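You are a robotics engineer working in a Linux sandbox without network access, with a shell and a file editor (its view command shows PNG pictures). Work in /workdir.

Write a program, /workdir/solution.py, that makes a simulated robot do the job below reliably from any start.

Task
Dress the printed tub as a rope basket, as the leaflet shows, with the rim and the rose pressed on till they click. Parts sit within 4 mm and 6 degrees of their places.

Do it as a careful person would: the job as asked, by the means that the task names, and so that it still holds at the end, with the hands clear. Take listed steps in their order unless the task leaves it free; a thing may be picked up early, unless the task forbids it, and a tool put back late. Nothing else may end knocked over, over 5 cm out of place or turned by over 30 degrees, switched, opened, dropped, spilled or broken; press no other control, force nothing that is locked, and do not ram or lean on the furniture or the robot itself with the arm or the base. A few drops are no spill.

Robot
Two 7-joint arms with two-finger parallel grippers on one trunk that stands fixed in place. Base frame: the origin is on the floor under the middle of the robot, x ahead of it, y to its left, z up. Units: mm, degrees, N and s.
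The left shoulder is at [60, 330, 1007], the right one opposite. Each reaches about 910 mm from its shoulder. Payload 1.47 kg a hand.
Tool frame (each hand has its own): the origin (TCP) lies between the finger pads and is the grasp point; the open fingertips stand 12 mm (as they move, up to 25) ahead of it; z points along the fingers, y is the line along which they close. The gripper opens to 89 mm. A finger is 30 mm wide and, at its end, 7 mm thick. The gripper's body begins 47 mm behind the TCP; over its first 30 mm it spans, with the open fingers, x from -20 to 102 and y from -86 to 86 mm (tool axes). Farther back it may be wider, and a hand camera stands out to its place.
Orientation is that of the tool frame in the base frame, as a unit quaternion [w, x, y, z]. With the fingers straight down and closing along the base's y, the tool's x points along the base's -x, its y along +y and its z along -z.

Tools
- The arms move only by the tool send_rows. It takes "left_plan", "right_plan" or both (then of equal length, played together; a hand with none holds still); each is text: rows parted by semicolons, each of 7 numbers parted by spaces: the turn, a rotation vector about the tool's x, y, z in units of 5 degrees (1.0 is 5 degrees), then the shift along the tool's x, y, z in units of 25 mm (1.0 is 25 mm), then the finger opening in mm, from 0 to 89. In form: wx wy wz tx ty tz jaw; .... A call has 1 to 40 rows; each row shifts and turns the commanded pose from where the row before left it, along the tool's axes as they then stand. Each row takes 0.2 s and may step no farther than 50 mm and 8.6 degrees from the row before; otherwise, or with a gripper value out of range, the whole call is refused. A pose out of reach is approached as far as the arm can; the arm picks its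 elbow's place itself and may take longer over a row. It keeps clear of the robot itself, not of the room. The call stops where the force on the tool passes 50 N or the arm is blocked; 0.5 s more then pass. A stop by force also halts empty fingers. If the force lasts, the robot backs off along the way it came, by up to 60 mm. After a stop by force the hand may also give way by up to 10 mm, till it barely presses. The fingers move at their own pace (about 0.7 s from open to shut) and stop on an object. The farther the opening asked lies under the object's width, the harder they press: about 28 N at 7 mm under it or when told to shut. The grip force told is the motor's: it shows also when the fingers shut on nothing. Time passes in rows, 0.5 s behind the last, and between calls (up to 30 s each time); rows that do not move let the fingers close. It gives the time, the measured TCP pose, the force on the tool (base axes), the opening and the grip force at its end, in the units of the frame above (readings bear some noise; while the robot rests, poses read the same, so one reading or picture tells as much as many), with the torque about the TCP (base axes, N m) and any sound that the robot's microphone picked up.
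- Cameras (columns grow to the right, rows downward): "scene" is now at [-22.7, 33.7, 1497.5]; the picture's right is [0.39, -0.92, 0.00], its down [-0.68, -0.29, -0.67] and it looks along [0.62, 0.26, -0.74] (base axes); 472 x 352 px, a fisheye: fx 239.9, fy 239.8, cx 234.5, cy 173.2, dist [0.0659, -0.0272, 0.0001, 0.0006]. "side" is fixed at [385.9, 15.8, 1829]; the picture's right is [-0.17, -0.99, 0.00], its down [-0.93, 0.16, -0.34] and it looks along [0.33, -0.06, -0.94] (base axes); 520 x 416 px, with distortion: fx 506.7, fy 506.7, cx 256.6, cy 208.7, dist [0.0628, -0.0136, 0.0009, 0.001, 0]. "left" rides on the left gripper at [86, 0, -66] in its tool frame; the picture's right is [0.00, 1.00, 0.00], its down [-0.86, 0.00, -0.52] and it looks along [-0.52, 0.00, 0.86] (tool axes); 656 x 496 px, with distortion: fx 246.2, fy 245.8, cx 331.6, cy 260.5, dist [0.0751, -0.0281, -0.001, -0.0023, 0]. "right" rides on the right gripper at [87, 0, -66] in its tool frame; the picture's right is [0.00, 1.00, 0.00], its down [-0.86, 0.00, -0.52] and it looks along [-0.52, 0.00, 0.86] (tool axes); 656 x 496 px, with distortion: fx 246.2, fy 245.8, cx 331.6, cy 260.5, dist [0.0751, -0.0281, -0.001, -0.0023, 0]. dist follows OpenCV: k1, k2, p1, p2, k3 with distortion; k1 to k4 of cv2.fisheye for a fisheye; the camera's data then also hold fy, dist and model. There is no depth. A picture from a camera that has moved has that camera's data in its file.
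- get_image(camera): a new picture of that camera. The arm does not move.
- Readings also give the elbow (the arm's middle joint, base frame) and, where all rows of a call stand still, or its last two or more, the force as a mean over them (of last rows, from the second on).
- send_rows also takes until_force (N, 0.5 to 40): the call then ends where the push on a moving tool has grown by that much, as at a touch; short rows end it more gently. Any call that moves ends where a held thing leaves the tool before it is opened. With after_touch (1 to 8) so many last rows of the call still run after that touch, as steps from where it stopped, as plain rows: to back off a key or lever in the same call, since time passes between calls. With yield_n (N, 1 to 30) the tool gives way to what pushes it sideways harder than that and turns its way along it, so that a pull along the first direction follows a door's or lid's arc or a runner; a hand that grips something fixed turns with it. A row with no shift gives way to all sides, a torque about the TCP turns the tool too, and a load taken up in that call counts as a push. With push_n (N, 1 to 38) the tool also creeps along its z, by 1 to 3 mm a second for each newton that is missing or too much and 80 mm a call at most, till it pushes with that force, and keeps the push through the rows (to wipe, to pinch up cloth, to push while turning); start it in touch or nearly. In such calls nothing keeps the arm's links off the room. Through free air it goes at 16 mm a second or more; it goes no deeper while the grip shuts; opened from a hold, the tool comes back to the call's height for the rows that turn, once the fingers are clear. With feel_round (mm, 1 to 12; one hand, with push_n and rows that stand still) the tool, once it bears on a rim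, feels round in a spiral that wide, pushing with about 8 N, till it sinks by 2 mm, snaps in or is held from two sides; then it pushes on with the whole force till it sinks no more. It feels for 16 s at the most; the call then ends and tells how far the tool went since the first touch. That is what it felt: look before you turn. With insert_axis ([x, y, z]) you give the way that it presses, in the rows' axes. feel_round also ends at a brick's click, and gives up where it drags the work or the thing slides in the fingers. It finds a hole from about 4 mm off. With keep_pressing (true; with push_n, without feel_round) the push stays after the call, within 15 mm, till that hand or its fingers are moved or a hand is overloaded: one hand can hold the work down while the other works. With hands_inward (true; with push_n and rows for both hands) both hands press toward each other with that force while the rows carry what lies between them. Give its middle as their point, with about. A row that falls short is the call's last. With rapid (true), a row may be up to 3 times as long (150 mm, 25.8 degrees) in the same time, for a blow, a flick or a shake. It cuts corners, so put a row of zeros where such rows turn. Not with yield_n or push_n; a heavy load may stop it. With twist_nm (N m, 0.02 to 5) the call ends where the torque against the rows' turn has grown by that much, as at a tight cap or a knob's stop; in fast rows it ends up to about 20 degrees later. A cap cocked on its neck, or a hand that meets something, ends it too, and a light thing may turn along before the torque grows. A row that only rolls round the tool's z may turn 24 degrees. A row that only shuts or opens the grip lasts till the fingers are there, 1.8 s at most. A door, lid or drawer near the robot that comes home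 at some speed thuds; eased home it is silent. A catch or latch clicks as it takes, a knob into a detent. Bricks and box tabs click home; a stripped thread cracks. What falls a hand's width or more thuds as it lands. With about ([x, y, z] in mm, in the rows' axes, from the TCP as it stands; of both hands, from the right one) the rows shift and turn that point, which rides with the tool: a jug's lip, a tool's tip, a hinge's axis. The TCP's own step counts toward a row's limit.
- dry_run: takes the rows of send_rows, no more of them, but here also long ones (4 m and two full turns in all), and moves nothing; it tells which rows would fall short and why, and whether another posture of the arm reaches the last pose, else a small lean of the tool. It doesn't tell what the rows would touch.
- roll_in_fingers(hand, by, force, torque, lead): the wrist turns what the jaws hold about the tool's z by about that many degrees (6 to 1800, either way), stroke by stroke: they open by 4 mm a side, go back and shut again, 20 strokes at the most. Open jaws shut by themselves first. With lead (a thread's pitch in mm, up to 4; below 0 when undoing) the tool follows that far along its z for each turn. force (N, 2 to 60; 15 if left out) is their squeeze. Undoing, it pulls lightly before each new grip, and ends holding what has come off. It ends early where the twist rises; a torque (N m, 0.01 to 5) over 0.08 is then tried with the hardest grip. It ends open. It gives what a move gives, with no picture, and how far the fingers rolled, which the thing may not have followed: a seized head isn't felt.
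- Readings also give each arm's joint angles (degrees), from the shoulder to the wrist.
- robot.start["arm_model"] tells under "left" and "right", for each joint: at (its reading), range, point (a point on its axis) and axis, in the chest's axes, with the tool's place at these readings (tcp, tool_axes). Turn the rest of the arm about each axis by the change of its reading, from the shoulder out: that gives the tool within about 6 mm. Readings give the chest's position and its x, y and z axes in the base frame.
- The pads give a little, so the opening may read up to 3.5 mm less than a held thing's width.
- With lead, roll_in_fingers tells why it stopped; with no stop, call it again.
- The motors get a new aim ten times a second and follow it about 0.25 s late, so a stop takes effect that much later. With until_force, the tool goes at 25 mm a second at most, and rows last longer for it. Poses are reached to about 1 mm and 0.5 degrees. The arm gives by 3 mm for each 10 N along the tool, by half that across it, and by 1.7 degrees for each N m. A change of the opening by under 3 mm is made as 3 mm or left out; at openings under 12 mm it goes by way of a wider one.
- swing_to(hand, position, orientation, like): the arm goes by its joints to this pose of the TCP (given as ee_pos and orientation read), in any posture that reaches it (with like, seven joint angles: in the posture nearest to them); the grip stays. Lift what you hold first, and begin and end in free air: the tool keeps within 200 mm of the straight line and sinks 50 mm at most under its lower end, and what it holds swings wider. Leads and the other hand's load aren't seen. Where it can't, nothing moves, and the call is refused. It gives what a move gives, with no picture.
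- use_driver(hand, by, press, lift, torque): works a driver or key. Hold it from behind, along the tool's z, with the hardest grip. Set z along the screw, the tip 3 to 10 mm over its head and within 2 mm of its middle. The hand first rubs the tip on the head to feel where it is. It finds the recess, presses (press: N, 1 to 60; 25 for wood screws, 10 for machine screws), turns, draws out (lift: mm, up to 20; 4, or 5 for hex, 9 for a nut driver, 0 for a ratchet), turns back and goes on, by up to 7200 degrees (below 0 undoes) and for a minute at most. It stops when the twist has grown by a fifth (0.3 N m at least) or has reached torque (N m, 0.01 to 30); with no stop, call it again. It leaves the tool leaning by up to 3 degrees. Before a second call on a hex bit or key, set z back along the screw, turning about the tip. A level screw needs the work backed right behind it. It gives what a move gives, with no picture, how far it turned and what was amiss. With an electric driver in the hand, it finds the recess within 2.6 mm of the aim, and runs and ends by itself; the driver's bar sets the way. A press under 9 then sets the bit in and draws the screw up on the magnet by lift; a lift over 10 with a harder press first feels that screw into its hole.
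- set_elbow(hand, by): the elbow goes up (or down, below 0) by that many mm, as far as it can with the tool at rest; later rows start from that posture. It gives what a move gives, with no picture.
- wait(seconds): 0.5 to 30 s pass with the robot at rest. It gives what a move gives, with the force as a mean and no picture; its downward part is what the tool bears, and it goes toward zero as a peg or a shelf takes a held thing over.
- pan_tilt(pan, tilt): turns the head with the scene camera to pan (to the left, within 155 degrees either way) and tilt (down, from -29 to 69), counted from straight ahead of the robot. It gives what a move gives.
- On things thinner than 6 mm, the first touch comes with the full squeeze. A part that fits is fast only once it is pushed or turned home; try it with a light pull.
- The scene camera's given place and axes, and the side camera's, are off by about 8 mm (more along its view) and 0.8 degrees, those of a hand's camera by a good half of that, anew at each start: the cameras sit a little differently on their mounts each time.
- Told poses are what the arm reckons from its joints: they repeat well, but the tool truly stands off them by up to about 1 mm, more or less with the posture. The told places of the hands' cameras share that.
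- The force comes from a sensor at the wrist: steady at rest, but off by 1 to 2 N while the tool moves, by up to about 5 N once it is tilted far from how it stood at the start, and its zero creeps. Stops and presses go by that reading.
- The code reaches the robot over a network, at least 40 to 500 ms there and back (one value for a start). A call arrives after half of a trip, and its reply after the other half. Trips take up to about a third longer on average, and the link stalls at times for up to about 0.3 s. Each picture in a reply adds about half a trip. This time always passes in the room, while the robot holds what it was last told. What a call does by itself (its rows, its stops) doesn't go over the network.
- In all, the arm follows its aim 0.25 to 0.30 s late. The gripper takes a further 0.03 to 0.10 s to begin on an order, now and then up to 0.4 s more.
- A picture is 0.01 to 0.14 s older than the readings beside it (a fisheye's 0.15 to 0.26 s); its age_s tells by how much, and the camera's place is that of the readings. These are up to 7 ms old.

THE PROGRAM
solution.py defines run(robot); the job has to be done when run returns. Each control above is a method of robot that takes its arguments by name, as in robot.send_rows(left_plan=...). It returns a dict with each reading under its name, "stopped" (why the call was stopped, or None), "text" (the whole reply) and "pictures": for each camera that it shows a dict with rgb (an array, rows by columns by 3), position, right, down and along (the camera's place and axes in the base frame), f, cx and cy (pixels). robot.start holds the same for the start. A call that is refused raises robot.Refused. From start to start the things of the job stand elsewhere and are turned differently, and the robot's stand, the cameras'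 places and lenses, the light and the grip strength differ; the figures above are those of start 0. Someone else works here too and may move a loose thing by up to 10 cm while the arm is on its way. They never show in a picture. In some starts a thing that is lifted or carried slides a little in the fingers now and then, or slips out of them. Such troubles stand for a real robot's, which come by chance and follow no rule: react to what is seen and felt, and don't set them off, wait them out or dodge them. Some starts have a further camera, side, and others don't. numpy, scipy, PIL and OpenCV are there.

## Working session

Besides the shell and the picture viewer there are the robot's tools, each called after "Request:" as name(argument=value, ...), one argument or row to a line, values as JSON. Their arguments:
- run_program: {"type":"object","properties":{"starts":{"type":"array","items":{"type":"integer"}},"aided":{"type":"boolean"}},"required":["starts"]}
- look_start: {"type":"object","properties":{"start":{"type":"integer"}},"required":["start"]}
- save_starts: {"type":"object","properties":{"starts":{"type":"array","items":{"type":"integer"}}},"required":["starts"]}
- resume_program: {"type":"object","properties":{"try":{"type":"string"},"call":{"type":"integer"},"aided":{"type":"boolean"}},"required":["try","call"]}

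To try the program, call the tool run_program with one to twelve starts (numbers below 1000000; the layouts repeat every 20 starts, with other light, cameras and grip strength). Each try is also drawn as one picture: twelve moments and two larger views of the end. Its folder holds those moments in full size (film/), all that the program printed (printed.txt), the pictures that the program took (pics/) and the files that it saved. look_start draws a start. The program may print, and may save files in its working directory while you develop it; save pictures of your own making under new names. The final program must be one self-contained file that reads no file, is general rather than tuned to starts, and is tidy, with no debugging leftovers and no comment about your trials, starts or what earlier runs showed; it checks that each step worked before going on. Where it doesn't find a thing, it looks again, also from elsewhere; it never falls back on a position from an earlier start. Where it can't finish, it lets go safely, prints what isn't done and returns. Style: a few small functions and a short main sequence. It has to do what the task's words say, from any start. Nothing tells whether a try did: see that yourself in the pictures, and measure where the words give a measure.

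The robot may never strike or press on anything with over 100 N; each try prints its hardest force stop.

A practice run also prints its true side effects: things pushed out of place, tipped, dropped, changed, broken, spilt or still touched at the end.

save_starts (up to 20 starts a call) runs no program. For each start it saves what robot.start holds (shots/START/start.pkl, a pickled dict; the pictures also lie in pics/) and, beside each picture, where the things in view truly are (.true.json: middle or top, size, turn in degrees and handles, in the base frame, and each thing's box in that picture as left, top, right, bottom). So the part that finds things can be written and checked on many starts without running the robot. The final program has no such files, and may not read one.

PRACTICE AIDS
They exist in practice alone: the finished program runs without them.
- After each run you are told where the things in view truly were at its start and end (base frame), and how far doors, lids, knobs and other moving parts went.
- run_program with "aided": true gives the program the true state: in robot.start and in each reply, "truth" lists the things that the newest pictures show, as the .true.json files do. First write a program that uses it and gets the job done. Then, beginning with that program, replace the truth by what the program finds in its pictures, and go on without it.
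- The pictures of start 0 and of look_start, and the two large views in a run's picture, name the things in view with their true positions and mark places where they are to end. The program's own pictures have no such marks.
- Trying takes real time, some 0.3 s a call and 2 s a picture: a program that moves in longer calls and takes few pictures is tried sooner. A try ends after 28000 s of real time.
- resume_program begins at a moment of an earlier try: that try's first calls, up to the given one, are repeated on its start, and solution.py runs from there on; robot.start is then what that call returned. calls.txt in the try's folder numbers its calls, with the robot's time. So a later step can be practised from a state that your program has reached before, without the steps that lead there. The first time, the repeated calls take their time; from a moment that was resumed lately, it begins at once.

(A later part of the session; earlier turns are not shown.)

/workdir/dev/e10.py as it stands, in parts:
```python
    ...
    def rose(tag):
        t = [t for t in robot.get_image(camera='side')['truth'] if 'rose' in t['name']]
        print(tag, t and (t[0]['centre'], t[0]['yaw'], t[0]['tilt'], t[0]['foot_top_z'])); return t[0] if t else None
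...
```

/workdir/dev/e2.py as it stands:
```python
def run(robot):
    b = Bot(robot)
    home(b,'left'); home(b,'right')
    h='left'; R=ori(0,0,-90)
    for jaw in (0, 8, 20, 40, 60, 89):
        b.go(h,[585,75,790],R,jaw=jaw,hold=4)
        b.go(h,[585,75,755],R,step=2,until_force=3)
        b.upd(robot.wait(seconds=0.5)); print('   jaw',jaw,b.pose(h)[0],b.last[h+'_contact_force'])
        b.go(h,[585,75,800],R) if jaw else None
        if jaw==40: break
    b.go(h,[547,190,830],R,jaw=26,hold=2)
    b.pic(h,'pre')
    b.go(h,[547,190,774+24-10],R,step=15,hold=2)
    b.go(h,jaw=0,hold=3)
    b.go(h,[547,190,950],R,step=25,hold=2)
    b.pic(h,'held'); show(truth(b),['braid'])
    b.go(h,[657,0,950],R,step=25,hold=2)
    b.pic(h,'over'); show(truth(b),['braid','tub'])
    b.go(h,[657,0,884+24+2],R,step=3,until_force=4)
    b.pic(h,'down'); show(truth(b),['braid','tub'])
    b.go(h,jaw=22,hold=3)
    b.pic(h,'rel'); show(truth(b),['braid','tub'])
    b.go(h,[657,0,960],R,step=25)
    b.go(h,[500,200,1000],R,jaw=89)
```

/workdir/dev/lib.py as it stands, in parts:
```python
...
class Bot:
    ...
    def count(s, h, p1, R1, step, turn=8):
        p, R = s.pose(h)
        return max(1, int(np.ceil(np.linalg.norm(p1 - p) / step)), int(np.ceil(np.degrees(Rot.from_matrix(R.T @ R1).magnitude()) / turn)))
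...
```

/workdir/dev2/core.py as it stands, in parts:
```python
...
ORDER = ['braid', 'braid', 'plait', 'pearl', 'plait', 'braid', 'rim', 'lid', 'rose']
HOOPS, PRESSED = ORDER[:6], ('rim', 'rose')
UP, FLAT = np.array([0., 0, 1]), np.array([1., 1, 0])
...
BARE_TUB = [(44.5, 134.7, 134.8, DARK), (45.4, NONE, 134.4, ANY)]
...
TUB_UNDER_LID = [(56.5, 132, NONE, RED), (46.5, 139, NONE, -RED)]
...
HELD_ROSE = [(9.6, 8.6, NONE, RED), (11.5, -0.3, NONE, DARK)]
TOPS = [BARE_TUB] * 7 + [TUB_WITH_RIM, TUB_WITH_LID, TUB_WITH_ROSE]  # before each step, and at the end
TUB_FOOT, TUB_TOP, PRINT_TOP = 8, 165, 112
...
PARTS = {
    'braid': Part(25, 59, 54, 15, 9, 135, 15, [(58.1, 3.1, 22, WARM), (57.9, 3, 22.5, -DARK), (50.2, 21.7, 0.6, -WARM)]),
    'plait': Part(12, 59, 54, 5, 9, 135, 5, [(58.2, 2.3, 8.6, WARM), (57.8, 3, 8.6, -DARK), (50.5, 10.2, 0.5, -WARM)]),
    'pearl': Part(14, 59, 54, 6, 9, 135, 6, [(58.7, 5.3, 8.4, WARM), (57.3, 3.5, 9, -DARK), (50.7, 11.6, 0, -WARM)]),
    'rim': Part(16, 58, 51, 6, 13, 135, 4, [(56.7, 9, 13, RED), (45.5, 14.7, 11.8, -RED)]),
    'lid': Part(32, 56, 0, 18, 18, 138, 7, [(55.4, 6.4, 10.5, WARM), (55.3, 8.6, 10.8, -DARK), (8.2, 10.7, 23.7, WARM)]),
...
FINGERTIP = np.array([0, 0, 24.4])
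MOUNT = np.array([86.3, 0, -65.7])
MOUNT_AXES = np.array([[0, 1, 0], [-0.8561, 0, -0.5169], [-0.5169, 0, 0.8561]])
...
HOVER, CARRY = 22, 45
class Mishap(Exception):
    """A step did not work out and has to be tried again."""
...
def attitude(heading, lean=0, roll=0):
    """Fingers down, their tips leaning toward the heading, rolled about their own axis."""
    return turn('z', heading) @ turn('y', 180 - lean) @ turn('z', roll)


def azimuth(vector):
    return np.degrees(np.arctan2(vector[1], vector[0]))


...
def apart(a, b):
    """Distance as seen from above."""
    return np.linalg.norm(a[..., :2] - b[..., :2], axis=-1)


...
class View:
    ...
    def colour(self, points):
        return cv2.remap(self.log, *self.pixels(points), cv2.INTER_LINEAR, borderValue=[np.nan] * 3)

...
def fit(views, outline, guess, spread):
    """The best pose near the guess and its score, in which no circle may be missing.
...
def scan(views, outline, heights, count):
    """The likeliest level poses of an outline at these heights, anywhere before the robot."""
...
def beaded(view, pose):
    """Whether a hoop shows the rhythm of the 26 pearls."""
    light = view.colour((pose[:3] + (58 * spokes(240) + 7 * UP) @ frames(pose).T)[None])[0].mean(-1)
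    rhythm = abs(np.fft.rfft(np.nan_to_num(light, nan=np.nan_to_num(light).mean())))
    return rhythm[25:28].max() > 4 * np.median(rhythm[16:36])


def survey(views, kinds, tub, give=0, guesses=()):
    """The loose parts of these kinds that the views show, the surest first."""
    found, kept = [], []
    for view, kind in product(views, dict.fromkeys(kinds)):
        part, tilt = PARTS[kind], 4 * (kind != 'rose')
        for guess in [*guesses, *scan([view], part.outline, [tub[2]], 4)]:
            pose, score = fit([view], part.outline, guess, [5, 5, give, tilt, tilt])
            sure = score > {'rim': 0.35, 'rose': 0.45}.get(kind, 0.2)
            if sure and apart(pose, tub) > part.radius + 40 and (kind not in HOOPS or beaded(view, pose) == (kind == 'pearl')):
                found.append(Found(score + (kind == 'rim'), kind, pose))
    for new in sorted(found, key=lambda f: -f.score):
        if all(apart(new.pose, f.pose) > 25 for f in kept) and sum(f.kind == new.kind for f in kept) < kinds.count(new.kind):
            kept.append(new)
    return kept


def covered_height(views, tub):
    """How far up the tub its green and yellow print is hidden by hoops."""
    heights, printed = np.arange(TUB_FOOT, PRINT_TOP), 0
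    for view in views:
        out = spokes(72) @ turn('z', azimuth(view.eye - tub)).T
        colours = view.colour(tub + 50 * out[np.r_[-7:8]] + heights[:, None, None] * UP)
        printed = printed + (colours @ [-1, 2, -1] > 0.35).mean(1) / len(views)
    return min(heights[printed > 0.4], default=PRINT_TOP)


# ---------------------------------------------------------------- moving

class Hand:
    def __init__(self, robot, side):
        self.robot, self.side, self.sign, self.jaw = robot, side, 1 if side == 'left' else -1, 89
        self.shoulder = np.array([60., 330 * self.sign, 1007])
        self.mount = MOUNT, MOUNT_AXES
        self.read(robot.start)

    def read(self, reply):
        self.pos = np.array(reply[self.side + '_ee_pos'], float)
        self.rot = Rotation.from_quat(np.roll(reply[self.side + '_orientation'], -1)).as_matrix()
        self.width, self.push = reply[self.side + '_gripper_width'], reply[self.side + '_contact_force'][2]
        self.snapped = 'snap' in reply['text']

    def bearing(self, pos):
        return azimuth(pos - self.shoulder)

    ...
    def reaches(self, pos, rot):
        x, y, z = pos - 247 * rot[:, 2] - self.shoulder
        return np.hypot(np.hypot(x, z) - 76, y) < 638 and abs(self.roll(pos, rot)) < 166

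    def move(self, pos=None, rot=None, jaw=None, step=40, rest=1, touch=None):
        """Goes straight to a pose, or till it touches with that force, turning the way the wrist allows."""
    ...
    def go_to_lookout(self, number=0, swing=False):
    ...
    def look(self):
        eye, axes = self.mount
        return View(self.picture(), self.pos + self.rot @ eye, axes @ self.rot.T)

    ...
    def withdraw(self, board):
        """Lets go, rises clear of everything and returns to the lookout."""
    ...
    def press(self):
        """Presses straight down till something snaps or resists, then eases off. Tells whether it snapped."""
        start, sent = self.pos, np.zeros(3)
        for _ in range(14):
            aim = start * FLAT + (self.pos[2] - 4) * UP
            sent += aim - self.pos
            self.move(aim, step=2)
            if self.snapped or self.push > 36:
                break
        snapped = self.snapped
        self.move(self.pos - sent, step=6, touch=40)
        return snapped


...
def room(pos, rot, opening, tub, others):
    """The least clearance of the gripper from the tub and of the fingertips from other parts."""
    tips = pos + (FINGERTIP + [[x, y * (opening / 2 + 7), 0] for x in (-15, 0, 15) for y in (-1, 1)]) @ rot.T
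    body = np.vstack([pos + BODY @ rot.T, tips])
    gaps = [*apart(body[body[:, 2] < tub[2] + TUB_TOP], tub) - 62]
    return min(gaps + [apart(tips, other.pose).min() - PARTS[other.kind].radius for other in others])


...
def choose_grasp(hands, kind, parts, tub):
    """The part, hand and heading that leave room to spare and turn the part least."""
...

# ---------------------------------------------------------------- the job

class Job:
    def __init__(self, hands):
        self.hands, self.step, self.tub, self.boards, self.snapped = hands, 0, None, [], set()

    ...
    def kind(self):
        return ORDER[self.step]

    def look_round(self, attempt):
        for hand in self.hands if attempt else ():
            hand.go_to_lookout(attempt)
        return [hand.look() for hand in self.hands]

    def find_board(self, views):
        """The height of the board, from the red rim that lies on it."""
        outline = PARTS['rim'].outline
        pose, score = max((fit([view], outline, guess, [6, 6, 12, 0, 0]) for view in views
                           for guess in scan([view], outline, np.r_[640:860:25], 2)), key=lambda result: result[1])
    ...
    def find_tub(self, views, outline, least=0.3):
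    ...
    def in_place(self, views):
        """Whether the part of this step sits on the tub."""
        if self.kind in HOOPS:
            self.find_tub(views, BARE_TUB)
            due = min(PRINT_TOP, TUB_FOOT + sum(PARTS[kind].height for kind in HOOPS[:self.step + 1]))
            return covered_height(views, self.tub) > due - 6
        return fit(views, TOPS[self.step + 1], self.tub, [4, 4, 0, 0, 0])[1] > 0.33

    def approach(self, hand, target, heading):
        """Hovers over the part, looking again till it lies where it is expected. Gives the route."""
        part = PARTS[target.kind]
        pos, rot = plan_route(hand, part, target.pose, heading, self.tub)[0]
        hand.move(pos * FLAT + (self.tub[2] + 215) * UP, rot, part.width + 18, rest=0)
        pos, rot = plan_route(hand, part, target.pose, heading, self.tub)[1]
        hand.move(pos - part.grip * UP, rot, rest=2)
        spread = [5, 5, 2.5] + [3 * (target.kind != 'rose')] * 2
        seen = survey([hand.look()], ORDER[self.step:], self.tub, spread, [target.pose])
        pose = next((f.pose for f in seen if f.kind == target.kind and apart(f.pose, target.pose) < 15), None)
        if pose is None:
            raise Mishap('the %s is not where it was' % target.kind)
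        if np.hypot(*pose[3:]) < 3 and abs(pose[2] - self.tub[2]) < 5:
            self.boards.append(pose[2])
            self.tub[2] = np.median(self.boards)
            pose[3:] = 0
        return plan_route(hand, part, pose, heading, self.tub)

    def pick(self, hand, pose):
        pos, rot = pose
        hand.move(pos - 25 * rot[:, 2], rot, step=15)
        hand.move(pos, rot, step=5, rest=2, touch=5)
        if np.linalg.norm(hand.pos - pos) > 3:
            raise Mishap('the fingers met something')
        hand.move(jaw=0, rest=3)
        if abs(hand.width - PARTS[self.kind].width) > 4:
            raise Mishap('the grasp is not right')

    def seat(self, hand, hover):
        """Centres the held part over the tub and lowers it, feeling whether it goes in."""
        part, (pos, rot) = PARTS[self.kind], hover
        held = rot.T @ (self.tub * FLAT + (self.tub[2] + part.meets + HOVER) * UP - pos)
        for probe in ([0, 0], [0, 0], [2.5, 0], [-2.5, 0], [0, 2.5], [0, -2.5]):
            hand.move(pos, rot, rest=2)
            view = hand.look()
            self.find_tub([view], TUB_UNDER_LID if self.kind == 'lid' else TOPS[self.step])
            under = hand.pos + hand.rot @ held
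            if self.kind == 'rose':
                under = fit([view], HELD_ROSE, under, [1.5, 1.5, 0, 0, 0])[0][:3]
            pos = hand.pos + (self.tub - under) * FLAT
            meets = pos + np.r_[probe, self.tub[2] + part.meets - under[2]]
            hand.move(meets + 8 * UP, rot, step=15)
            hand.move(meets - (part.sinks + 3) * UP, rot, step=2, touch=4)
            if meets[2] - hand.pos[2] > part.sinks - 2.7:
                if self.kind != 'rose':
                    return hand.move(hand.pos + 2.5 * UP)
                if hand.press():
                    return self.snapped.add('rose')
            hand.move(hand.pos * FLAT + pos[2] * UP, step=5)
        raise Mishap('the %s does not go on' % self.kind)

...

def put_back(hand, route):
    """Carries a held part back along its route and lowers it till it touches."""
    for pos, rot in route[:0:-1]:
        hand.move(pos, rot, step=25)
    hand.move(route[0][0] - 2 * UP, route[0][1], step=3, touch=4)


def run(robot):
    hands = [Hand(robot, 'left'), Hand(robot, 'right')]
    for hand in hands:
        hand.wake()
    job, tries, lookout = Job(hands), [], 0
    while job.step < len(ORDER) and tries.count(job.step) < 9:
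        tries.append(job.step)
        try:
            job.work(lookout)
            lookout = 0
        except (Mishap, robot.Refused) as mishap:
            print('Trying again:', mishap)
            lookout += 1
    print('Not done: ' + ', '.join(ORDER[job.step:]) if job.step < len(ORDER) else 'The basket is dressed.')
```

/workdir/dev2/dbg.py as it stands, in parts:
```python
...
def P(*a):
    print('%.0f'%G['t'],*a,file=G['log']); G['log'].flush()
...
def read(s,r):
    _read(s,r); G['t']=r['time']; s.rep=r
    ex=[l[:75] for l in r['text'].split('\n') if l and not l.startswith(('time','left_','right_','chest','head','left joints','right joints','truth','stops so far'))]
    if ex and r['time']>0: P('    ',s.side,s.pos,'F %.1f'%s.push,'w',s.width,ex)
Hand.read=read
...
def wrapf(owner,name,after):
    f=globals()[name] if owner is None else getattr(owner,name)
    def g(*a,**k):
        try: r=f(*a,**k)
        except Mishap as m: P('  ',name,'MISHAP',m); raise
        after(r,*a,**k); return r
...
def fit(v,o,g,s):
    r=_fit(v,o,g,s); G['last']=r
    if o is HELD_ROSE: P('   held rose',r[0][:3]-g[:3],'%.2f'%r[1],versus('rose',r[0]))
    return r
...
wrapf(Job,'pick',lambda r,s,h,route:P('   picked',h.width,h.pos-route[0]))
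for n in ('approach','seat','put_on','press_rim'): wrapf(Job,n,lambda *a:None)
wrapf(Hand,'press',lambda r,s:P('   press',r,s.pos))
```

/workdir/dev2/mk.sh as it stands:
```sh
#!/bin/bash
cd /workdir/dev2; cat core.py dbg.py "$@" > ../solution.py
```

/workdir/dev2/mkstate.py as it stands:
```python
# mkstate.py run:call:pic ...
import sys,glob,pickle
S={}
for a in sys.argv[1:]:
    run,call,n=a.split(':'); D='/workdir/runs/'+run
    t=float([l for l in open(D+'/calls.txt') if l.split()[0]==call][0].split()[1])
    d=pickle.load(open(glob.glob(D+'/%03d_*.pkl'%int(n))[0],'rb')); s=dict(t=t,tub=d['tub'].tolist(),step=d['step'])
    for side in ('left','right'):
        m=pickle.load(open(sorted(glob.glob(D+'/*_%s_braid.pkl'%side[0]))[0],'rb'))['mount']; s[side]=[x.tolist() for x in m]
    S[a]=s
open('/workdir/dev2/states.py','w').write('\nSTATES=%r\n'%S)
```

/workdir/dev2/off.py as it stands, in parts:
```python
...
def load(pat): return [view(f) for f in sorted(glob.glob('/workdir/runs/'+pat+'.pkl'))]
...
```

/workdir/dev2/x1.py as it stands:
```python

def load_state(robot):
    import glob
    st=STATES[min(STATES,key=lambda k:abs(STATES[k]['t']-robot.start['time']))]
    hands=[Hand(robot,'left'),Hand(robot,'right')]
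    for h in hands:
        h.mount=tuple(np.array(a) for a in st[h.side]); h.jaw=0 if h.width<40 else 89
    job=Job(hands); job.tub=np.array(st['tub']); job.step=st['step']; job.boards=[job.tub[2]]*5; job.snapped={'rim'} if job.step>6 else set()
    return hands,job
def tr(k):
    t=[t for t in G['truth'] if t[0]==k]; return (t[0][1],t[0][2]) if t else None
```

```bash
cd /workdir/dev2; python - <<'E'
s=open('core.py').read()
def rep(a,b,n=1):
    global s
    assert s.count(a)==n,(a,s.count(a)); s=s.replace(a,b)
rep('''    return min(heights[printed > 0.4], default=PRINT_TOP)
''','''    return min(heights[printed > 0.4], default=PRINT_TOP)


def fallen_rose(view, pose, tub):
    """Seen from straight above, only a fallen rose shows its green base. Gives its bloom's place and direction."""
    points = pose[:3] + np.mgrid[-35:36, -35:36, 13:14].reshape(3, -1).T
    points = points[apart(points, tub) > 62]
    redness = view.colour(points[None])[0] @ [1, -1, 0]
    bloom, base = points[redness > 0.5], points[redness < -0.4]
    if len(bloom) < 150:
        raise Mishap('the rose is not where it was')
    return (bloom.mean(0), bloom.mean(0) - base.mean(0)) if len(base) > 80 else None
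''')
rep('''            if self.snapped or self.push > 36:''','''            if self.snapped or self.push > 36 or start[2] - self.pos[2] > 7:''')
rep("for _ in range(14):","for _ in range(8):")
rep('''# ---------------------------------------------------------------- the job
''','''def choose_rose_grasp(hands, bloom, way, tub):
    """The hand and pose for a fallen rose, and whether it can be stood up from there or only moved."""
    for change, hand in product((0, 12, -12, 180, 90, -90), hands):
        rot, square = attitude(azimuth(-way) + change), abs(change) < 90
        pos = (bloom + way * (0.7 if square else -0.3)) * FLAT + (tub[2] + 4) * UP - rot @ FINGERTIP
        if hand.reaches(pos, rot) and hand.reaches(pos + 165 * UP, rot) and room(pos, rot, 50, tub, []) > 0:
            return hand, (pos, rot), square
    raise Mishap('the fallen rose is out of reach')


# ---------------------------------------------------------------- the job
''')
rep("self.hands, self.step, self.tub, self.boards, self.snapped","self.hands, self.step, self.tub, self.places, self.snapped")
rep('''        return ORDER[self.step]

''','''        return ORDER[self.step]

    @property
    def stack(self):
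        """The height of the hoops on the tub once this step is done."""
        return TUB_FOOT + sum(PARTS[kind].height for kind in HOOPS[:self.step + 1])

    def nearest_hand(self, pos):
        return min(self.hands, key=lambda hand: apart(hand.shoulder, pos))

''')
rep('''            due = min(PRINT_TOP, TUB_FOOT + sum(PARTS[kind].height for kind in HOOPS[:self.step + 1]))
            return covered_height(views, self.tub) > due - 6
        return fit(views, TOPS[self.step + 1], self.tub, [4, 4, 0, 0, 0])[1] > 0.33
''','''            return covered_height(views, self.tub) > min(PRINT_TOP, self.stack) - 9
        pose, score = fit(views, TOPS[self.step + 1], self.tub, [4, 4, 0, 0, 0])
        return score > 0.33 and apart(pose, self.tub) < 8
''')
rep('''        spread = [5, 5, 2.5] + [3 * (target.kind != 'rose')] * 2
        seen = survey([hand.look()], ORDER[self.step:], self.tub, spread, [target.pose])
''','''        guess = np.r_[target.pose[:2], self.tub[2], target.pose[3:]]
        seen = survey([hand.look()], ORDER[self.step:], self.tub, 2.5 * (target.kind != 'rose'), [guess])
''')
rep('''            self.boards.append(pose[2])
            self.tub[2] = np.median(self.boards)
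''','''            self.places.append(pose[:3])
            self.tub[2] = np.median(self.places, 0)[2]
''')
a=s.index('    def seat('); b=s.index('def put_back(')
s=s[:a]+'''    def aim(self, hand, held):
        """Where the hand has to be for the held part to meet the tub, from a look at both."""
        view, under = hand.look(), hand.pos + hand.rot @ held
        self.find_tub([view], TUB_UNDER_LID if self.kind == 'lid' else TOPS[self.step])
        if self.kind == 'rose':
            if np.hypot(*fit([view], HELD_ROSE, under, [1.5, 1.5, 0, 4, 4])[0][3:]) > 5:
                raise Mishap('the rose has turned in the fingers')
            under = fit([view], HELD_ROSE, under, [1.5, 1.5, 0, 0, 0])[0][:3]
        return hand.pos + self.tub + PARTS[self.kind].meets * UP - under

    def seat(self, hand, hover):
        """Centres the held part over the tub and lowers it, feeling whether it goes in."""
        part, (pos, rot) = PARTS[self.kind], hover
        held = rot.T @ (self.tub + (part.meets + HOVER) * UP - pos)
        hand.move(pos, rot, rest=2)
        for probe in ([0, 0, 0], [0, 0, 0], [2, 0, 0], [-2, 0, 0], [0, 2, 0], [0, -2, 0]):
            meets = self.aim(hand, held)
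            if self.kind == 'rose':
                hand.move(meets + 4 * UP, rot, step=8, rest=2)
                meets = self.aim(hand, held)
            hand.move(meets + probe + (4 if self.kind == 'rose' else 8) * UP, rot, step=15)
            hand.move(meets + probe - (part.sinks + 3) * UP, rot, step=1.5, touch=4)
            if meets[2] - hand.pos[2] > part.sinks - 2.7:
                if self.kind != 'rose':
                    return hand.move(hand.pos + 2.5 * UP)
                if hand.press():
                    return self.snapped.add('rose')
            hand.move(hand.pos * FLAT + pos[2] * UP, step=5, rest=2)
        raise Mishap('the %s does not go on' % self.kind)

    def put_on(self, parts):
        """Fetches the part of this step and sets it on the tub."""
        target, hand, heading = choose_grasp(self.hands, self.kind, parts, self.tub)
        passed = []
        try:
            route = self.approach(hand, target, heading)
            self.pick(hand, route[0])
            for pose, following in zip(route, route[1:]):
                passed.append(pose)
                hand.move(*following, step=25, rest=0)
            self.seat(hand, route[-1])
        except Mishap:
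            if passed and hand.width > 3:
                put_back(hand, passed)
            raise
        finally:
            hand.withdraw(self.tub[2])

    def stand_rose(self, rose):
        """Looks at the rose from above and, if it has fallen, stands it on a free place. Tells whether it had."""
        hand = self.nearest_hand(rose.pose)
        rot = attitude(hand.bearing(rose.pose), 20, 180)
        hand.move((rose.pose[:3] - rot @ MOUNT) * FLAT + (self.tub[2] + 215) * UP, rot, rest=2)
        fallen = fallen_rose(hand.look(), rose.pose, self.tub)
        hand.go_to_lookout()
        if fallen:
            hand, (pos, rot), square = choose_rose_grasp(self.hands, *fallen, self.tub)
            place = min(self.places, key=lambda p: apart(p, hand.shoulder))
            tipped = attitude(hand.bearing(place) - 30 * hand.sign, 65 * square, 180)
            try:
                hand.move(pos + 165 * UP, rot, 50)
                self.pick(hand, (pos, rot))
                hand.move(pos + 165 * UP, rot, step=25, rest=0)
                hand.move(place + 195 * UP, tipped, step=25, rest=0)
                hand.move(place + 60 * UP, tipped, step=25)
                hand.move(place + 22 * UP, tipped, step=1.5, touch=3)
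            finally:
                hand.withdraw(self.tub[2])
        return bool(fallen)

    def poke(self, hand, outline, jaw, aside, high, low):
        """Lowers the rear edge of the fingertips at the tub, between two heights, till it touches."""
        rot = attitude(-15 * hand.sign, 15, 180)
        hand.move(self.tub + [-12, 0, high + 70], rot, jaw, rest=2)
        self.find_tub([hand.look()], outline)
        pos = self.tub - rot @ [-15, aside * hand.sign, 12 if jaw == 89 else FINGERTIP[2]]
        hand.move(pos + high * UP, rot, step=15)
        hand.move(pos + low * UP, rot, step=2, touch=4)

    def press_home(self):
        """Presses the rim or the rose, which lies in its place, till it snaps."""
        hand, (jaw, top) = self.hands[0 if self.tub[1] > -20 else 1], PRESSED[self.kind]
        try:
            self.poke(hand, TOPS[self.step + 1], jaw, 0, top + 9, top - 5)
            if not hand.press():
                raise Mishap('the %s does not snap' % self.kind)
            self.snapped.add(self.kind)
        finally:
            hand.withdraw(self.tub[2])

    def sweep(self):
        """Strokes down either side of the tub with a finger, to free a hoop that hangs there."""
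        for hand in self.hands:
            try:
                self.poke(hand, BARE_TUB, 40, 33.5, 150, max(75, self.stack + 2))
            finally:
                hand.withdraw(self.tub[2])

    def work(self, attempt):
        """Looks at how things stand and does the next thing that is due."""
        views = self.look_round(attempt)
        if self.tub is None:
            self.find_board(views)
        while self.in_place(views):
            if self.kind in PRESSED and self.kind not in self.snapped:
                return self.press_home()
            self.step += 1
            if self.step == len(ORDER):
                return
        self.find_tub(views, TOPS[self.step])
        parts = survey(views, ORDER[self.step:], self.tub)
        loose = [part for part in parts if part.kind == self.kind]
        if self.kind in HOOPS and len(loose) < ORDER[self.step:].count(self.kind) and attempt < 3:
            self.sweep()
            raise Mishap('a %s hoop was neither loose nor in its place' % self.kind)
        if not (self.kind == 'rose' and loose and self.stand_rose(loose[0])):
            self.put_on(parts)


'''+s[b:]
rep("HOOPS, PRESSED = ORDER[:6], ('rim', 'rose')","HOOPS = ORDER[:6]\nPRESSED = {'rim': (89, 138), 'rose': (14, 186)}  # opening of the pressing fingers, height of the part's top")
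open('core.py','w').write(s)

s=open('dbg.py').read()
rep("for n in ('approach','seat','put_on','press_rim')","wrapf(None,'fallen_rose',lambda r,*a:P('   fallen',r))\nwrapf(None,'choose_rose_grasp',lambda r,*a:P('   rose grasp',r[0].side,r[1][0],r[2]))\nwrapf(Job,'poke',lambda r,s,h,*a:P('   poke',h.side,h.pos,a[1:]))\nfor n in ('approach','seat','put_on','press_home','sweep','stand_rose')")
rep("if o is HELD_ROSE: P('   held rose',r[0][:3]-g[:3],","if o is HELD_ROSE: P('   held rose',r[0]-np.r_[g,0,0],")
open('dbg.py','w').write(s)
s=open('x1.py').read()
rep("job.boards=[job.tub[2]]*5","job.places=[np.array([602,y,job.tub[2]]) for y in (340,-340,190,-190)]")
s+='''
def run(robot):
    hands,job=load_state(robot); tries,lookout=[],0
    prelude(robot,hands,job)
    while job.step < min(len(ORDER),UPTO) and tries.count(job.step) < 6:
        tries.append(job.step)
        try:
            job.work(lookout); lookout = 0
        except (Mishap, robot.Refused) as mishap:
            P('Trying again:', mishap); lookout += 1
    print('step',job.step)
UPTO=9
def prelude(*a): pass
'''
open('x1.py','w').write(s)
E
grep -n get_image ../runs/023_start9/calls.txt | sed -n 20,22p; grep -n get_image ../runs/023_start5/calls.txt | sed -n 46,48p
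```

```text
80:80 180.2 s get_image
81:81 180.4 s get_image
84:84 193.5 s get_image
216:216 422.7 s get_image
217:217 422.8 s get_image
220:220 431.9 s get_image
```

```bash
cd /workdir/dev2; sed -i "s/return score > 0.33 and apart(pose, self.tub) < 8/return score > 0.33 and (self.kind in self.snapped or apart(pose, self.tub) < 8)/" core.py; python mkstate.py 023_start5:217:47 023_start9:81:21; ./mk.sh states.py x1.py; echo "UPTO=9 if 0 else 9" >/dev/null; cat > lg.sh <<'E'
#!/bin/bash
for r in "$@"; do echo "--- $r"; grep -v "taken\|stopped in row.*changed by" /workdir/runs/$r/log.txt | sed 's/ tilt 0$//' | cut -c1-${W:-170}; done
E
chmod +x lg.sh
```

```text
(no output)
```

Request:
resume_program(
  try="023_start5",
  call=217,
  aided=true,
)

```text
start 5: the program crashed; ended at 423 s after 2 calls; force stops 0; side effects: none; picture: runs/028_start5/film.png
truly, at the start (base frame, mm): printed tub middle [712.0, 0.0, 816.0], turned -90.0 degrees; braid hoop middle [602.0, 190.0, 761.0], turned -90.0 degrees; braid hoop middle [752.0, -190.0, 761.0], turned -90.0 degrees; plait hoop middle [602.0, 340.0, 755.0], turned -90.0 degrees; pearl hoop middle [752.0, -340.0, 756.0], turned -90.0 degrees; plait hoop middle [602.0, -340.0, 755.0], turned -90.0 degrees; braid hoop middle [752.0, 190.0, 761.0], turned -90.0 degrees; coiled tub lid middle [602.0, -190.0, 765.0], turned -90.0 degrees; satin rim middle [752.0, 340.0, 757.0], turned -90.0 degrees; rose knob middle [587.0, -20.0, 762.0], turned -90.0 degrees
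truly, at the end (base frame, mm): printed tub middle [714.0, 0.0, 816.0], turned -90.0 degrees; braid hoop middle [714.0, 1.0, 857.0], turned -91.0 degrees; braid hoop middle [713.0, 0.0, 794.0], turned -91.0 degrees; plait hoop middle [714.0, 1.0, 839.0], turned -91.0 degrees; pearl hoop middle [714.0, 1.0, 826.0], turned -90.0 degrees; plait hoop middle [712.0, 0.0, 813.0], turned -90.0 degrees; braid hoop middle [712.0, 0.0, 769.0], turned -90.0 degrees; coiled tub lid middle [714.0, 0.0, 896.0], turned -90.0 degrees; satin rim middle [714.0, 0.0, 879.0], turned -92.0 degrees; rose knob middle [581.0, -17.0, 763.0], turned 38.0 degrees; leaflet middle [997.0, -238.0, 873.0], turned -93.0 degrees; grey work board middle [677.0, 0.0, 744.0], turned -90.0 degrees; napkin middle [876.0, 562.0, 758.0], its own corners [[880.0, 675.0, 741.0], [917.0, 583.0, 741.0], [835.0, 468.0, 741.0], [790.0, 622.0, 741.0]], 33% lying open
Traceback (most recent call last):
  File "solution.py", line 675, in run
    job.work(lookout); lookout = 0
    ~~~~~~~~^^^^^^^^^
  File "solution.py", line 574, in work
    if not (self.kind == 'rose' and loose and self.stand_rose(loose[0])):
                                              ~~~~~~~~~~~~~~~^^^^^^^^^^
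  File "solution.py", line 630, in g
    try: r=f(*a,**k)
           ~^^^^^^^^
  File "solution.py", line 510, in stand_rose
    rot = attitude(hand.bearing(rose.pose), 20, 180)
                   ~~~~~~~~~~~~^^^^^^^^^^^
  File "solution.py", line 250, in bearing
    return azimuth(pos - self.shoulder)
                   ~~~~^~~~~~~~~~~~~~~
ValueError: operands could not be broadcast together with shapes (5,) (3,)
```

```bash
cd /workdir/dev2; ./lg.sh 028_start5;  echo "UPTO=3" > e2.py; ./mk.sh states.py x1.py e2.py
```

```text
--- 028_start5
423 == step 8 rose in place False [-3.1 -7.7  0. ] 0.02
423    tub #2 [714.9  -0.7 748.9] 0.47 err [ 0.9 -0.7 -0.1]
423    survey #2 rose [583.9 -12.9 748.9   0.    0. ] 0.47
```

Request:
resume_program(
  try="023_start9",
  call=81,
  aided=true,
)

```text
start 9: the program ran to its end; ended at 270 s after 36 calls; force stops 0; side effects: none; picture: runs/029_start9/film.png
truly, at the start (base frame, mm): printed tub middle [712.0, 0.0, 816.0], turned -90.0 degrees; braid hoop middle [602.0, 190.0, 761.0], turned -90.0 degrees; braid hoop middle [752.0, -190.0, 761.0], turned -90.0 degrees; plait hoop middle [602.0, 340.0, 755.0], turned -90.0 degrees; pearl hoop middle [752.0, -340.0, 756.0], turned -90.0 degrees; plait hoop middle [602.0, -340.0, 755.0], turned -90.0 degrees; braid hoop middle [752.0, 190.0, 761.0], turned -90.0 degrees; coiled tub lid middle [602.0, -190.0, 765.0], turned -90.0 degrees; satin rim middle [752.0, 340.0, 757.0], turned -90.0 degrees; rose knob middle [587.0, -20.0, 762.0], turned -90.0 degrees; grey work board middle [677.0, 0.0, 744.0], turned -90.0 degrees
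truly, at the end (base frame, mm): printed tub middle [716.0, -2.0, 816.0], turned -91.0 degrees; braid hoop middle [716.0, -2.0, 769.0], turned -90.0 degrees; braid hoop middle [752.0, -190.0, 761.0], turned -90.0 degrees; plait hoop middle [715.0, -3.0, 813.0], turned -88.0 degrees; pearl hoop middle [717.0, -3.0, 826.0], turned -91.0 degrees; plait hoop middle [602.0, -340.0, 755.0], turned -90.0 degrees; braid hoop middle [716.0, -2.0, 794.0], turned -90.0 degrees; coiled tub lid middle [602.0, -190.0, 765.0], turned -90.0 degrees; satin rim middle [752.0, 340.0, 757.0], turned -90.0 degrees; rose knob middle [587.0, -20.0, 762.0], turned -90.0 degrees; grey work board middle [677.0, 0.0, 744.0], turned -90.0 degrees; leaflet middle [960.0, -240.0, 873.0], turned -90.0 degrees; napkin middle [876.0, 562.0, 758.0], its own corners [[880.0, 675.0, 741.0], [917.0, 583.0, 741.0], [835.0, 468.0, 741.0], [790.0, 622.0, 741.0]], 33% lying open
step 3
```

```bash
cd /workdir/dev2; ./lg.sh 029_start9
```

```text
--- 029_start9
180    tub #2 [716.   -4.  748.8] 0.56 err [ 1.  -1.  -0.2]
180    covered 56
180 == step 2 plait in place False 
180    tub #2 [716.   -4.  748.8] 0.56 err [ 1.  -1.  -0.2]
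180    survey #2 rim [752. 339.] 1.69 | rose [589. -20.] 0.59 | pearl [ 753. -339.] 0.53 | lid [ 604. -191.] 0.50 | braid [ 753. -190.] 0.45 | plait [ 603.6 -339.4  750.5
190    tub #3 [716.1  -2.7 748.8] 0.54 err [ 1.1  0.3 -0.2]
201    poke left [733.1  27.2 851.5] (40, 33.5, 150, 75)
208    tub #4 [716.   -2.  748.8] 0.55 err [ 1.   1.  -0.2]
219    poke right [733.  -32.9 851.9] (40, 33.5, 150, 75)
223 Trying again: a plait hoop was neither loose nor in its place
227    tub #6 [715.7  -2.6 748.8] 0.43 err [ 0.7  0.4 -0.2]
227    covered 68
227 == step 2 plait in place True 
227    tub #6 [715.7  -2.6 748.8] 0.43 err [ 0.7  0.4 -0.2]
227    covered 68
227 == step 3 pearl in place False 
227    tub #6 [715.7  -2.6 748.8] 0.43 err [ 0.7  0.4 -0.2]
227    survey #6 rim [753. 338.] 1.69 | rose [589. -20.] 0.58 | pearl [ 752.4 -340.   749.6   -0.7   -0.3] 0.52 | lid [ 604. -191.] 0.50 | braid [ 753. -191.] 0.45 | plai
227    grasp [ 752.4 -340. ] right 27
239    survey #7 pearl [ 751.9 -338.6  747.1    0.7   -0.1] 0.50 err [-0.1  1.4 -1.9] tilt 0 | plait [ 604. -341.] 0.34 | lid [ 601. -189.] 0.28
249    picked 8.8 [-0.3  0.1  0.4]
258    tub #8 [715.2  -3.2 748.8] 0.49 err [ 0.2 -0.2 -0.2]
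```

```bash
cd /workdir/dev2; sed -i "s/rot = attitude(hand.bearing(rose.pose), 20, 180)/rot = attitude(hand.bearing(rose.pose[:3]), 20, 180)/" core.py; cat > t7.py <<'E'
from off import *
o=PARTS['rose'].outline
for v in load('023_start5/*rose')+load('023_start[0248]/*_lid'):
    if v.p[2]<1000: continue
    t=[t for t in v.things if t[0]=='rose']; tub=v.d['tub']
    R=sorted([fit([v],o,g,[5,5,0,0,0]) for g in scan([v],o,[749],5)],key=lambda r:-r[1])
    print(v.name,v.p[:2].round(),t and t[0][2],' '.join('%s%.2f%s'%('*' if t and apart(p,t[0][1])<20 else '',s,'' if t and apart(p,t[0][1])<20 else p[:2].round().astype(int)) for p,s in R if apart(p,tub)>56 and s>.25))
E
python t7.py
```

```text
023_start5/046_l_rose [690. 270.] 80 *0.46 0.37[691 -73] 0.31[741 -86] 0.27[839 444]
023_start5/047_r_rose [ 690. -270.] 80 0.34[711  75] *0.29
023_start5/055_l_rose [540. 170.] 80 *0.57
023_start5/056_r_rose [ 540. -171.] 80 *0.31
023_start5/058_l_rose [621. 430.] 80 *0.55 0.31[ 689 -183] 0.31[ 805 -168] 0.29[716 -86] 0.28[817 580]
023_start5/059_r_rose [ 620. -430.] 80 0.32[796 185] *0.28 0.27[681 213]
023_start5/060_l_rose [600. 300.] 80 *0.56 0.37[750 -77] 0.36[717 -91]
023_start5/061_r_rose [ 600. -300.] 80 0.35[724 110] *0.29
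023_start5/063_l_rose [690. 270.] 80 *0.46 0.37[704 -61] 0.35[719 -61] 0.30[751 -72]
023_start5/064_r_rose [ 690. -270.] 80 0.37[711  86] 0.26[570   5]
023_start5/066_l_rose [540. 170.] 80 *0.57
023_start5/067_r_rose [ 540. -169.] 80 *0.31
023_start5/069_l_rose [620. 430.] 80 *0.53 0.32[ 786 -155] 0.31[ 689 -181] 0.27[ 734 -145]
023_start5/070_r_rose [ 620. -431.] 80 0.32[790 182] *0.28 0.27[742 168] 0.26[683 211]
023_start5/071_l_rose [600. 300.] 80 *0.56 0.36[767 -76] 0.36[752 -77] 0.35[717 -91]
023_start5/072_r_rose [ 600. -299.] 80 0.38[767 101] 0.35[727 109] *0.30
023_start5/074_l_rose [690. 269.] 80 *0.45 0.37[702 -63] 0.27[845 436]
023_start5/075_r_rose [ 690. -271.] 80 0.38[714  86] 0.29[755  96]
023_start0/040_l_lid [600. 300.] 0 *0.56 0.37[724 -88] 0.36[748 -87]
023_start0/041_r_lid [ 599. -300.] 0 *0.59 0.40[739  75] 0.31[692  91]
023_start2/047_l_lid [601. 299.] 0 *0.61 0.38[722 -84] 0.34[749 -81] 0.33[699 -95]
023_start2/048_r_lid [ 600. -301.] 0 *0.61 0.39[747  90] 0.35[702 103] 0.33[726  93]
023_start4/046_l_lid [599. 299.] 0 *0.55 0.34[ 696 -107] 0.33[729 -92] 0.33[766 -94]
023_start4/047_r_lid [ 599. -299.] 0 *0.63 0.35[746  81] 0.35[738  80] 0.30[696  93]
023_start8/051_l_lid [602. 301.] 0 *0.52 0.38[728 -80] 0.30[752 -81]
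023_start8/052_r_lid [ 599. -300.] 0 *0.55 0.38[747  87] 0.33[703  99]
```

```bash
cd /workdir/dev2; python - <<'E'
s=open('core.py').read()
def rep(a,b,n=1):
    global s
    assert s.count(a)==n,(a,s.count(a)); s=s.replace(a,b)
rep('''            sure = score > {'rim': 0.35, 'rose': 0.45}.get(kind, 0.2)
            if sure and apart(pose, tub) > part.radius + 40 and (kind not in HOOPS or beaded(view, pose) == (kind == 'pearl')):
''','''            sure = score > {'rim': 0.35, 'rose': 0.28}.get(kind, 0.2)
            if sure and beside_tub(view, pose, part, tub) and (kind not in HOOPS or beaded(view, pose) == (kind == 'pearl')):
''')
rep('''def survey(''','''def beside_tub(view, pose, part, tub):
    """Whether a part at this pose would be neither in the tub's place nor hidden behind it."""
    sight = np.linspace(pose[:3], view.eye, 40)
    return apart(pose, tub) > part.radius + 40 and all((apart(sight, tub) > 62) | (sight[:, 2] > tub[2] + 150))


def survey(''')
open('core.py','w').write(s)
E
./mk.sh states.py x1.py
```

```text
(no output)
```

Request:
resume_program(
  try="023_start5",
  call=217,
  aided=true,
)

```text
start 5: the program ran to its end; ended at 529 s after 59 calls; force stops 0; side effects: none; picture: runs/030_start5/film.png
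truly, at the start (base frame, mm): printed tub middle [712.0, 0.0, 816.0], turned -90.0 degrees; braid hoop middle [602.0, 190.0, 761.0], turned -90.0 degrees; braid hoop middle [752.0, -190.0, 761.0], turned -90.0 degrees; plait hoop middle [602.0, 340.0, 755.0], turned -90.0 degrees; pearl hoop middle [752.0, -340.0, 756.0], turned -90.0 degrees; plait hoop middle [602.0, -340.0, 755.0], turned -90.0 degrees; braid hoop middle [752.0, 190.0, 761.0], turned -90.0 degrees; coiled tub lid middle [602.0, -190.0, 765.0], turned -90.0 degrees; satin rim middle [752.0, 340.0, 757.0], turned -90.0 degrees; rose knob middle [587.0, -20.0, 762.0], turned -90.0 degrees
truly, at the end (base frame, mm): printed tub middle [715.0, -1.0, 816.0], turned -90.0 degrees; braid hoop middle [715.0, 0.0, 857.0], turned -91.0 degrees; braid hoop middle [714.0, -1.0, 794.0], turned -91.0 degrees; plait hoop middle [715.0, 0.0, 839.0], turned -91.0 degrees; pearl hoop middle [715.0, 0.0, 826.0], turned -90.0 degrees; plait hoop middle [713.0, -1.0, 813.0], turned -90.0 degrees; braid hoop middle [713.0, -1.0, 769.0], turned -90.0 degrees; coiled tub lid middle [714.0, -1.0, 896.0], turned -90.0 degrees; satin rim middle [715.0, -1.0, 879.0], turned -92.0 degrees; rose knob middle [714.0, -1.0, 919.0], turned -149.0 degrees; leaflet middle [997.0, -238.0, 873.0], turned -93.0 degrees; grey work board middle [677.0, 0.0, 744.0], turned -90.0 degrees
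step 9
```

```bash
cd /workdir/dev2; ./lg.sh 030_start5
```

```text
--- 030_start5
423 == step 8 rose in place False [-5.  12.2  0. ] 0.03
423    tub #2 [714.8  -1.3 748.9] 0.45 err [ 0.8 -1.3 -0.1]
423    survey #2 rose [584.1 -13.2 748.9   0.    0. ] 0.47
426    fallen (array([577.9, -13. , 761.9]), array([-9.3, 10.4, -0. ]))
429    rose grasp left [571.4  -5.7 777.3] True
441    picked 30.8 [ 0.2 -0.6 -0. ]
463 == step 8 rose in place False [ -9.7 -32.    0. ] 0.04
463    tub #5 [715.2   0.7 748.9] 0.43 err [ 1.2  0.7 -0.1]
463    survey #5 rose [608.2 341.4 748.9   0.    0. ] 0.62
466    fallen None
467    grasp [608.2 341.4] left 20
469      left [ 600.2  310.2 1000.1] F 0.3 w 48.6 ['left hand out of reach, approached as far as the arm can: row 7 (row 7: joi']
469    approach MISHAP the left hand fell short
470      left [ 598.2  309.4 1005.9] F 0.3 w 48.6 ['left hand out of reach, approached as far as the arm can: row 1 (row 1: joi']
476    put_on MISHAP the left hand fell short
476 Trying again: the left hand fell short
479 == step 8 rose in place False [ 0.9 32.3  0. ] 0.03
479    tub #8 [714.6   0.  748.9] 0.51 err [ 0.6  0.  -0.1]
479    survey #8 rose [608.7 341.1 748.9   0.    0. ] 0.69
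482    fallen None
484    grasp [608.7 341.1] left 20
491    survey #10 rose [606.4 342.6 748.9   0.    0. ] 0.61 err [-0.6  0.6 -0.1]
497    picked 31.2 [-0.9  0.6  0.3]
505    tub #11 [714.   -0.3 748.9] 0.72 err [-0.  -0.3 -0.1]
505    held rose [-0.2  0.1  0.6 -0.5  3.4] 0.79 err [-1.2  0.1  0.5] tilt 1
505    held rose [2.  0.4 0.  0.  0. ] 0.78 err [ 0.9  0.5 -0.1] tilt 1
507    tub #12 [714.4  -0.5 748.9] 0.69 err [ 0.4 -0.5 -0.1]
507    held rose [-0.9  0.6  0.8  2.4  4. ] 0.72 err [-2.1 -0.2  0.3] tilt 2
507    held rose [1.7 0.4 0.  0.  0. ] 0.72 err [ 0.4 -0.4 -0.4] tilt 2
518      left [706.7  -2.  934.2] F 19.5 w 31.2 ['heard: snap']
520    press True [706.6  -1.9 935.6]
528 == step 8 rose in place True [ 0.9 -0.4  0. ] 0.61
```

```bash
cd /workdir/dev2; python - <<'E'
s=open('core.py').read()
def rep(a,b,n=1):
    global s
    assert s.count(a)==n,(a,s.count(a)); s=s.replace(a,b)
rep('''            if np.hypot(*fit([view], HELD_ROSE, under, [1.5, 1.5, 0, 4, 4])[0][3:]) > 5:
                raise Mishap('the rose has turned in the fingers')
            under = fit([view], HELD_ROSE, under, [1.5, 1.5, 0, 0, 0])[0][:3]
        return hand.pos + self.tub + PARTS[self.kind].meets * UP - under
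''','''            under, score = fit([view], HELD_ROSE, under, [1.5, 1.5, 0, 0, 0])
            if score < 0.5 or abs(hand.width - hand.gripped) > 0.6:
                raise Mishap('the rose has turned in the fingers')
        return hand.pos + self.tub + PARTS[self.kind].meets * UP - under[:3]
''')
rep('''        hand.move(jaw=0, rest=3)
''','''        hand.move(jaw=0, rest=3)
        hand.gripped = hand.width
''')
rep("        self.mount = MOUNT, MOUNT_AXES\n","        self.mount, self.gripped = (MOUNT, MOUNT_AXES), None\n")
open('core.py','w').write(s)
s=open('dbg.py').read()
rep("ex=[l[:75] for","ex=[l[:170 if 'reach' in l else 75] for")
rep("'w',s.width,ex)","'w',s.width,ex,r[s.side+'_joint angles'] if 'reach' in r['text'] else '')")
open('dbg.py','w').write(s)
E
./mk.sh; cat > sm.sh <<'E'
#!/bin/bash
# short summary of runs
for r in /workdir/runs/$1*; do echo "--- ${r##*/}: $(tr '\n' '|' < $r/printed.txt | sed 's/Trying again: //g' | cut -c1-${W:-400})"; awk '/picked/{t=$1} /left the tool/{print "    slip after", $1-t, "s at", $2,$3,$4,$5,$6,k} /== step/{k=$5}' $r/log.txt; done
E
chmod +x sm.sh
```

```text
(no output)
```

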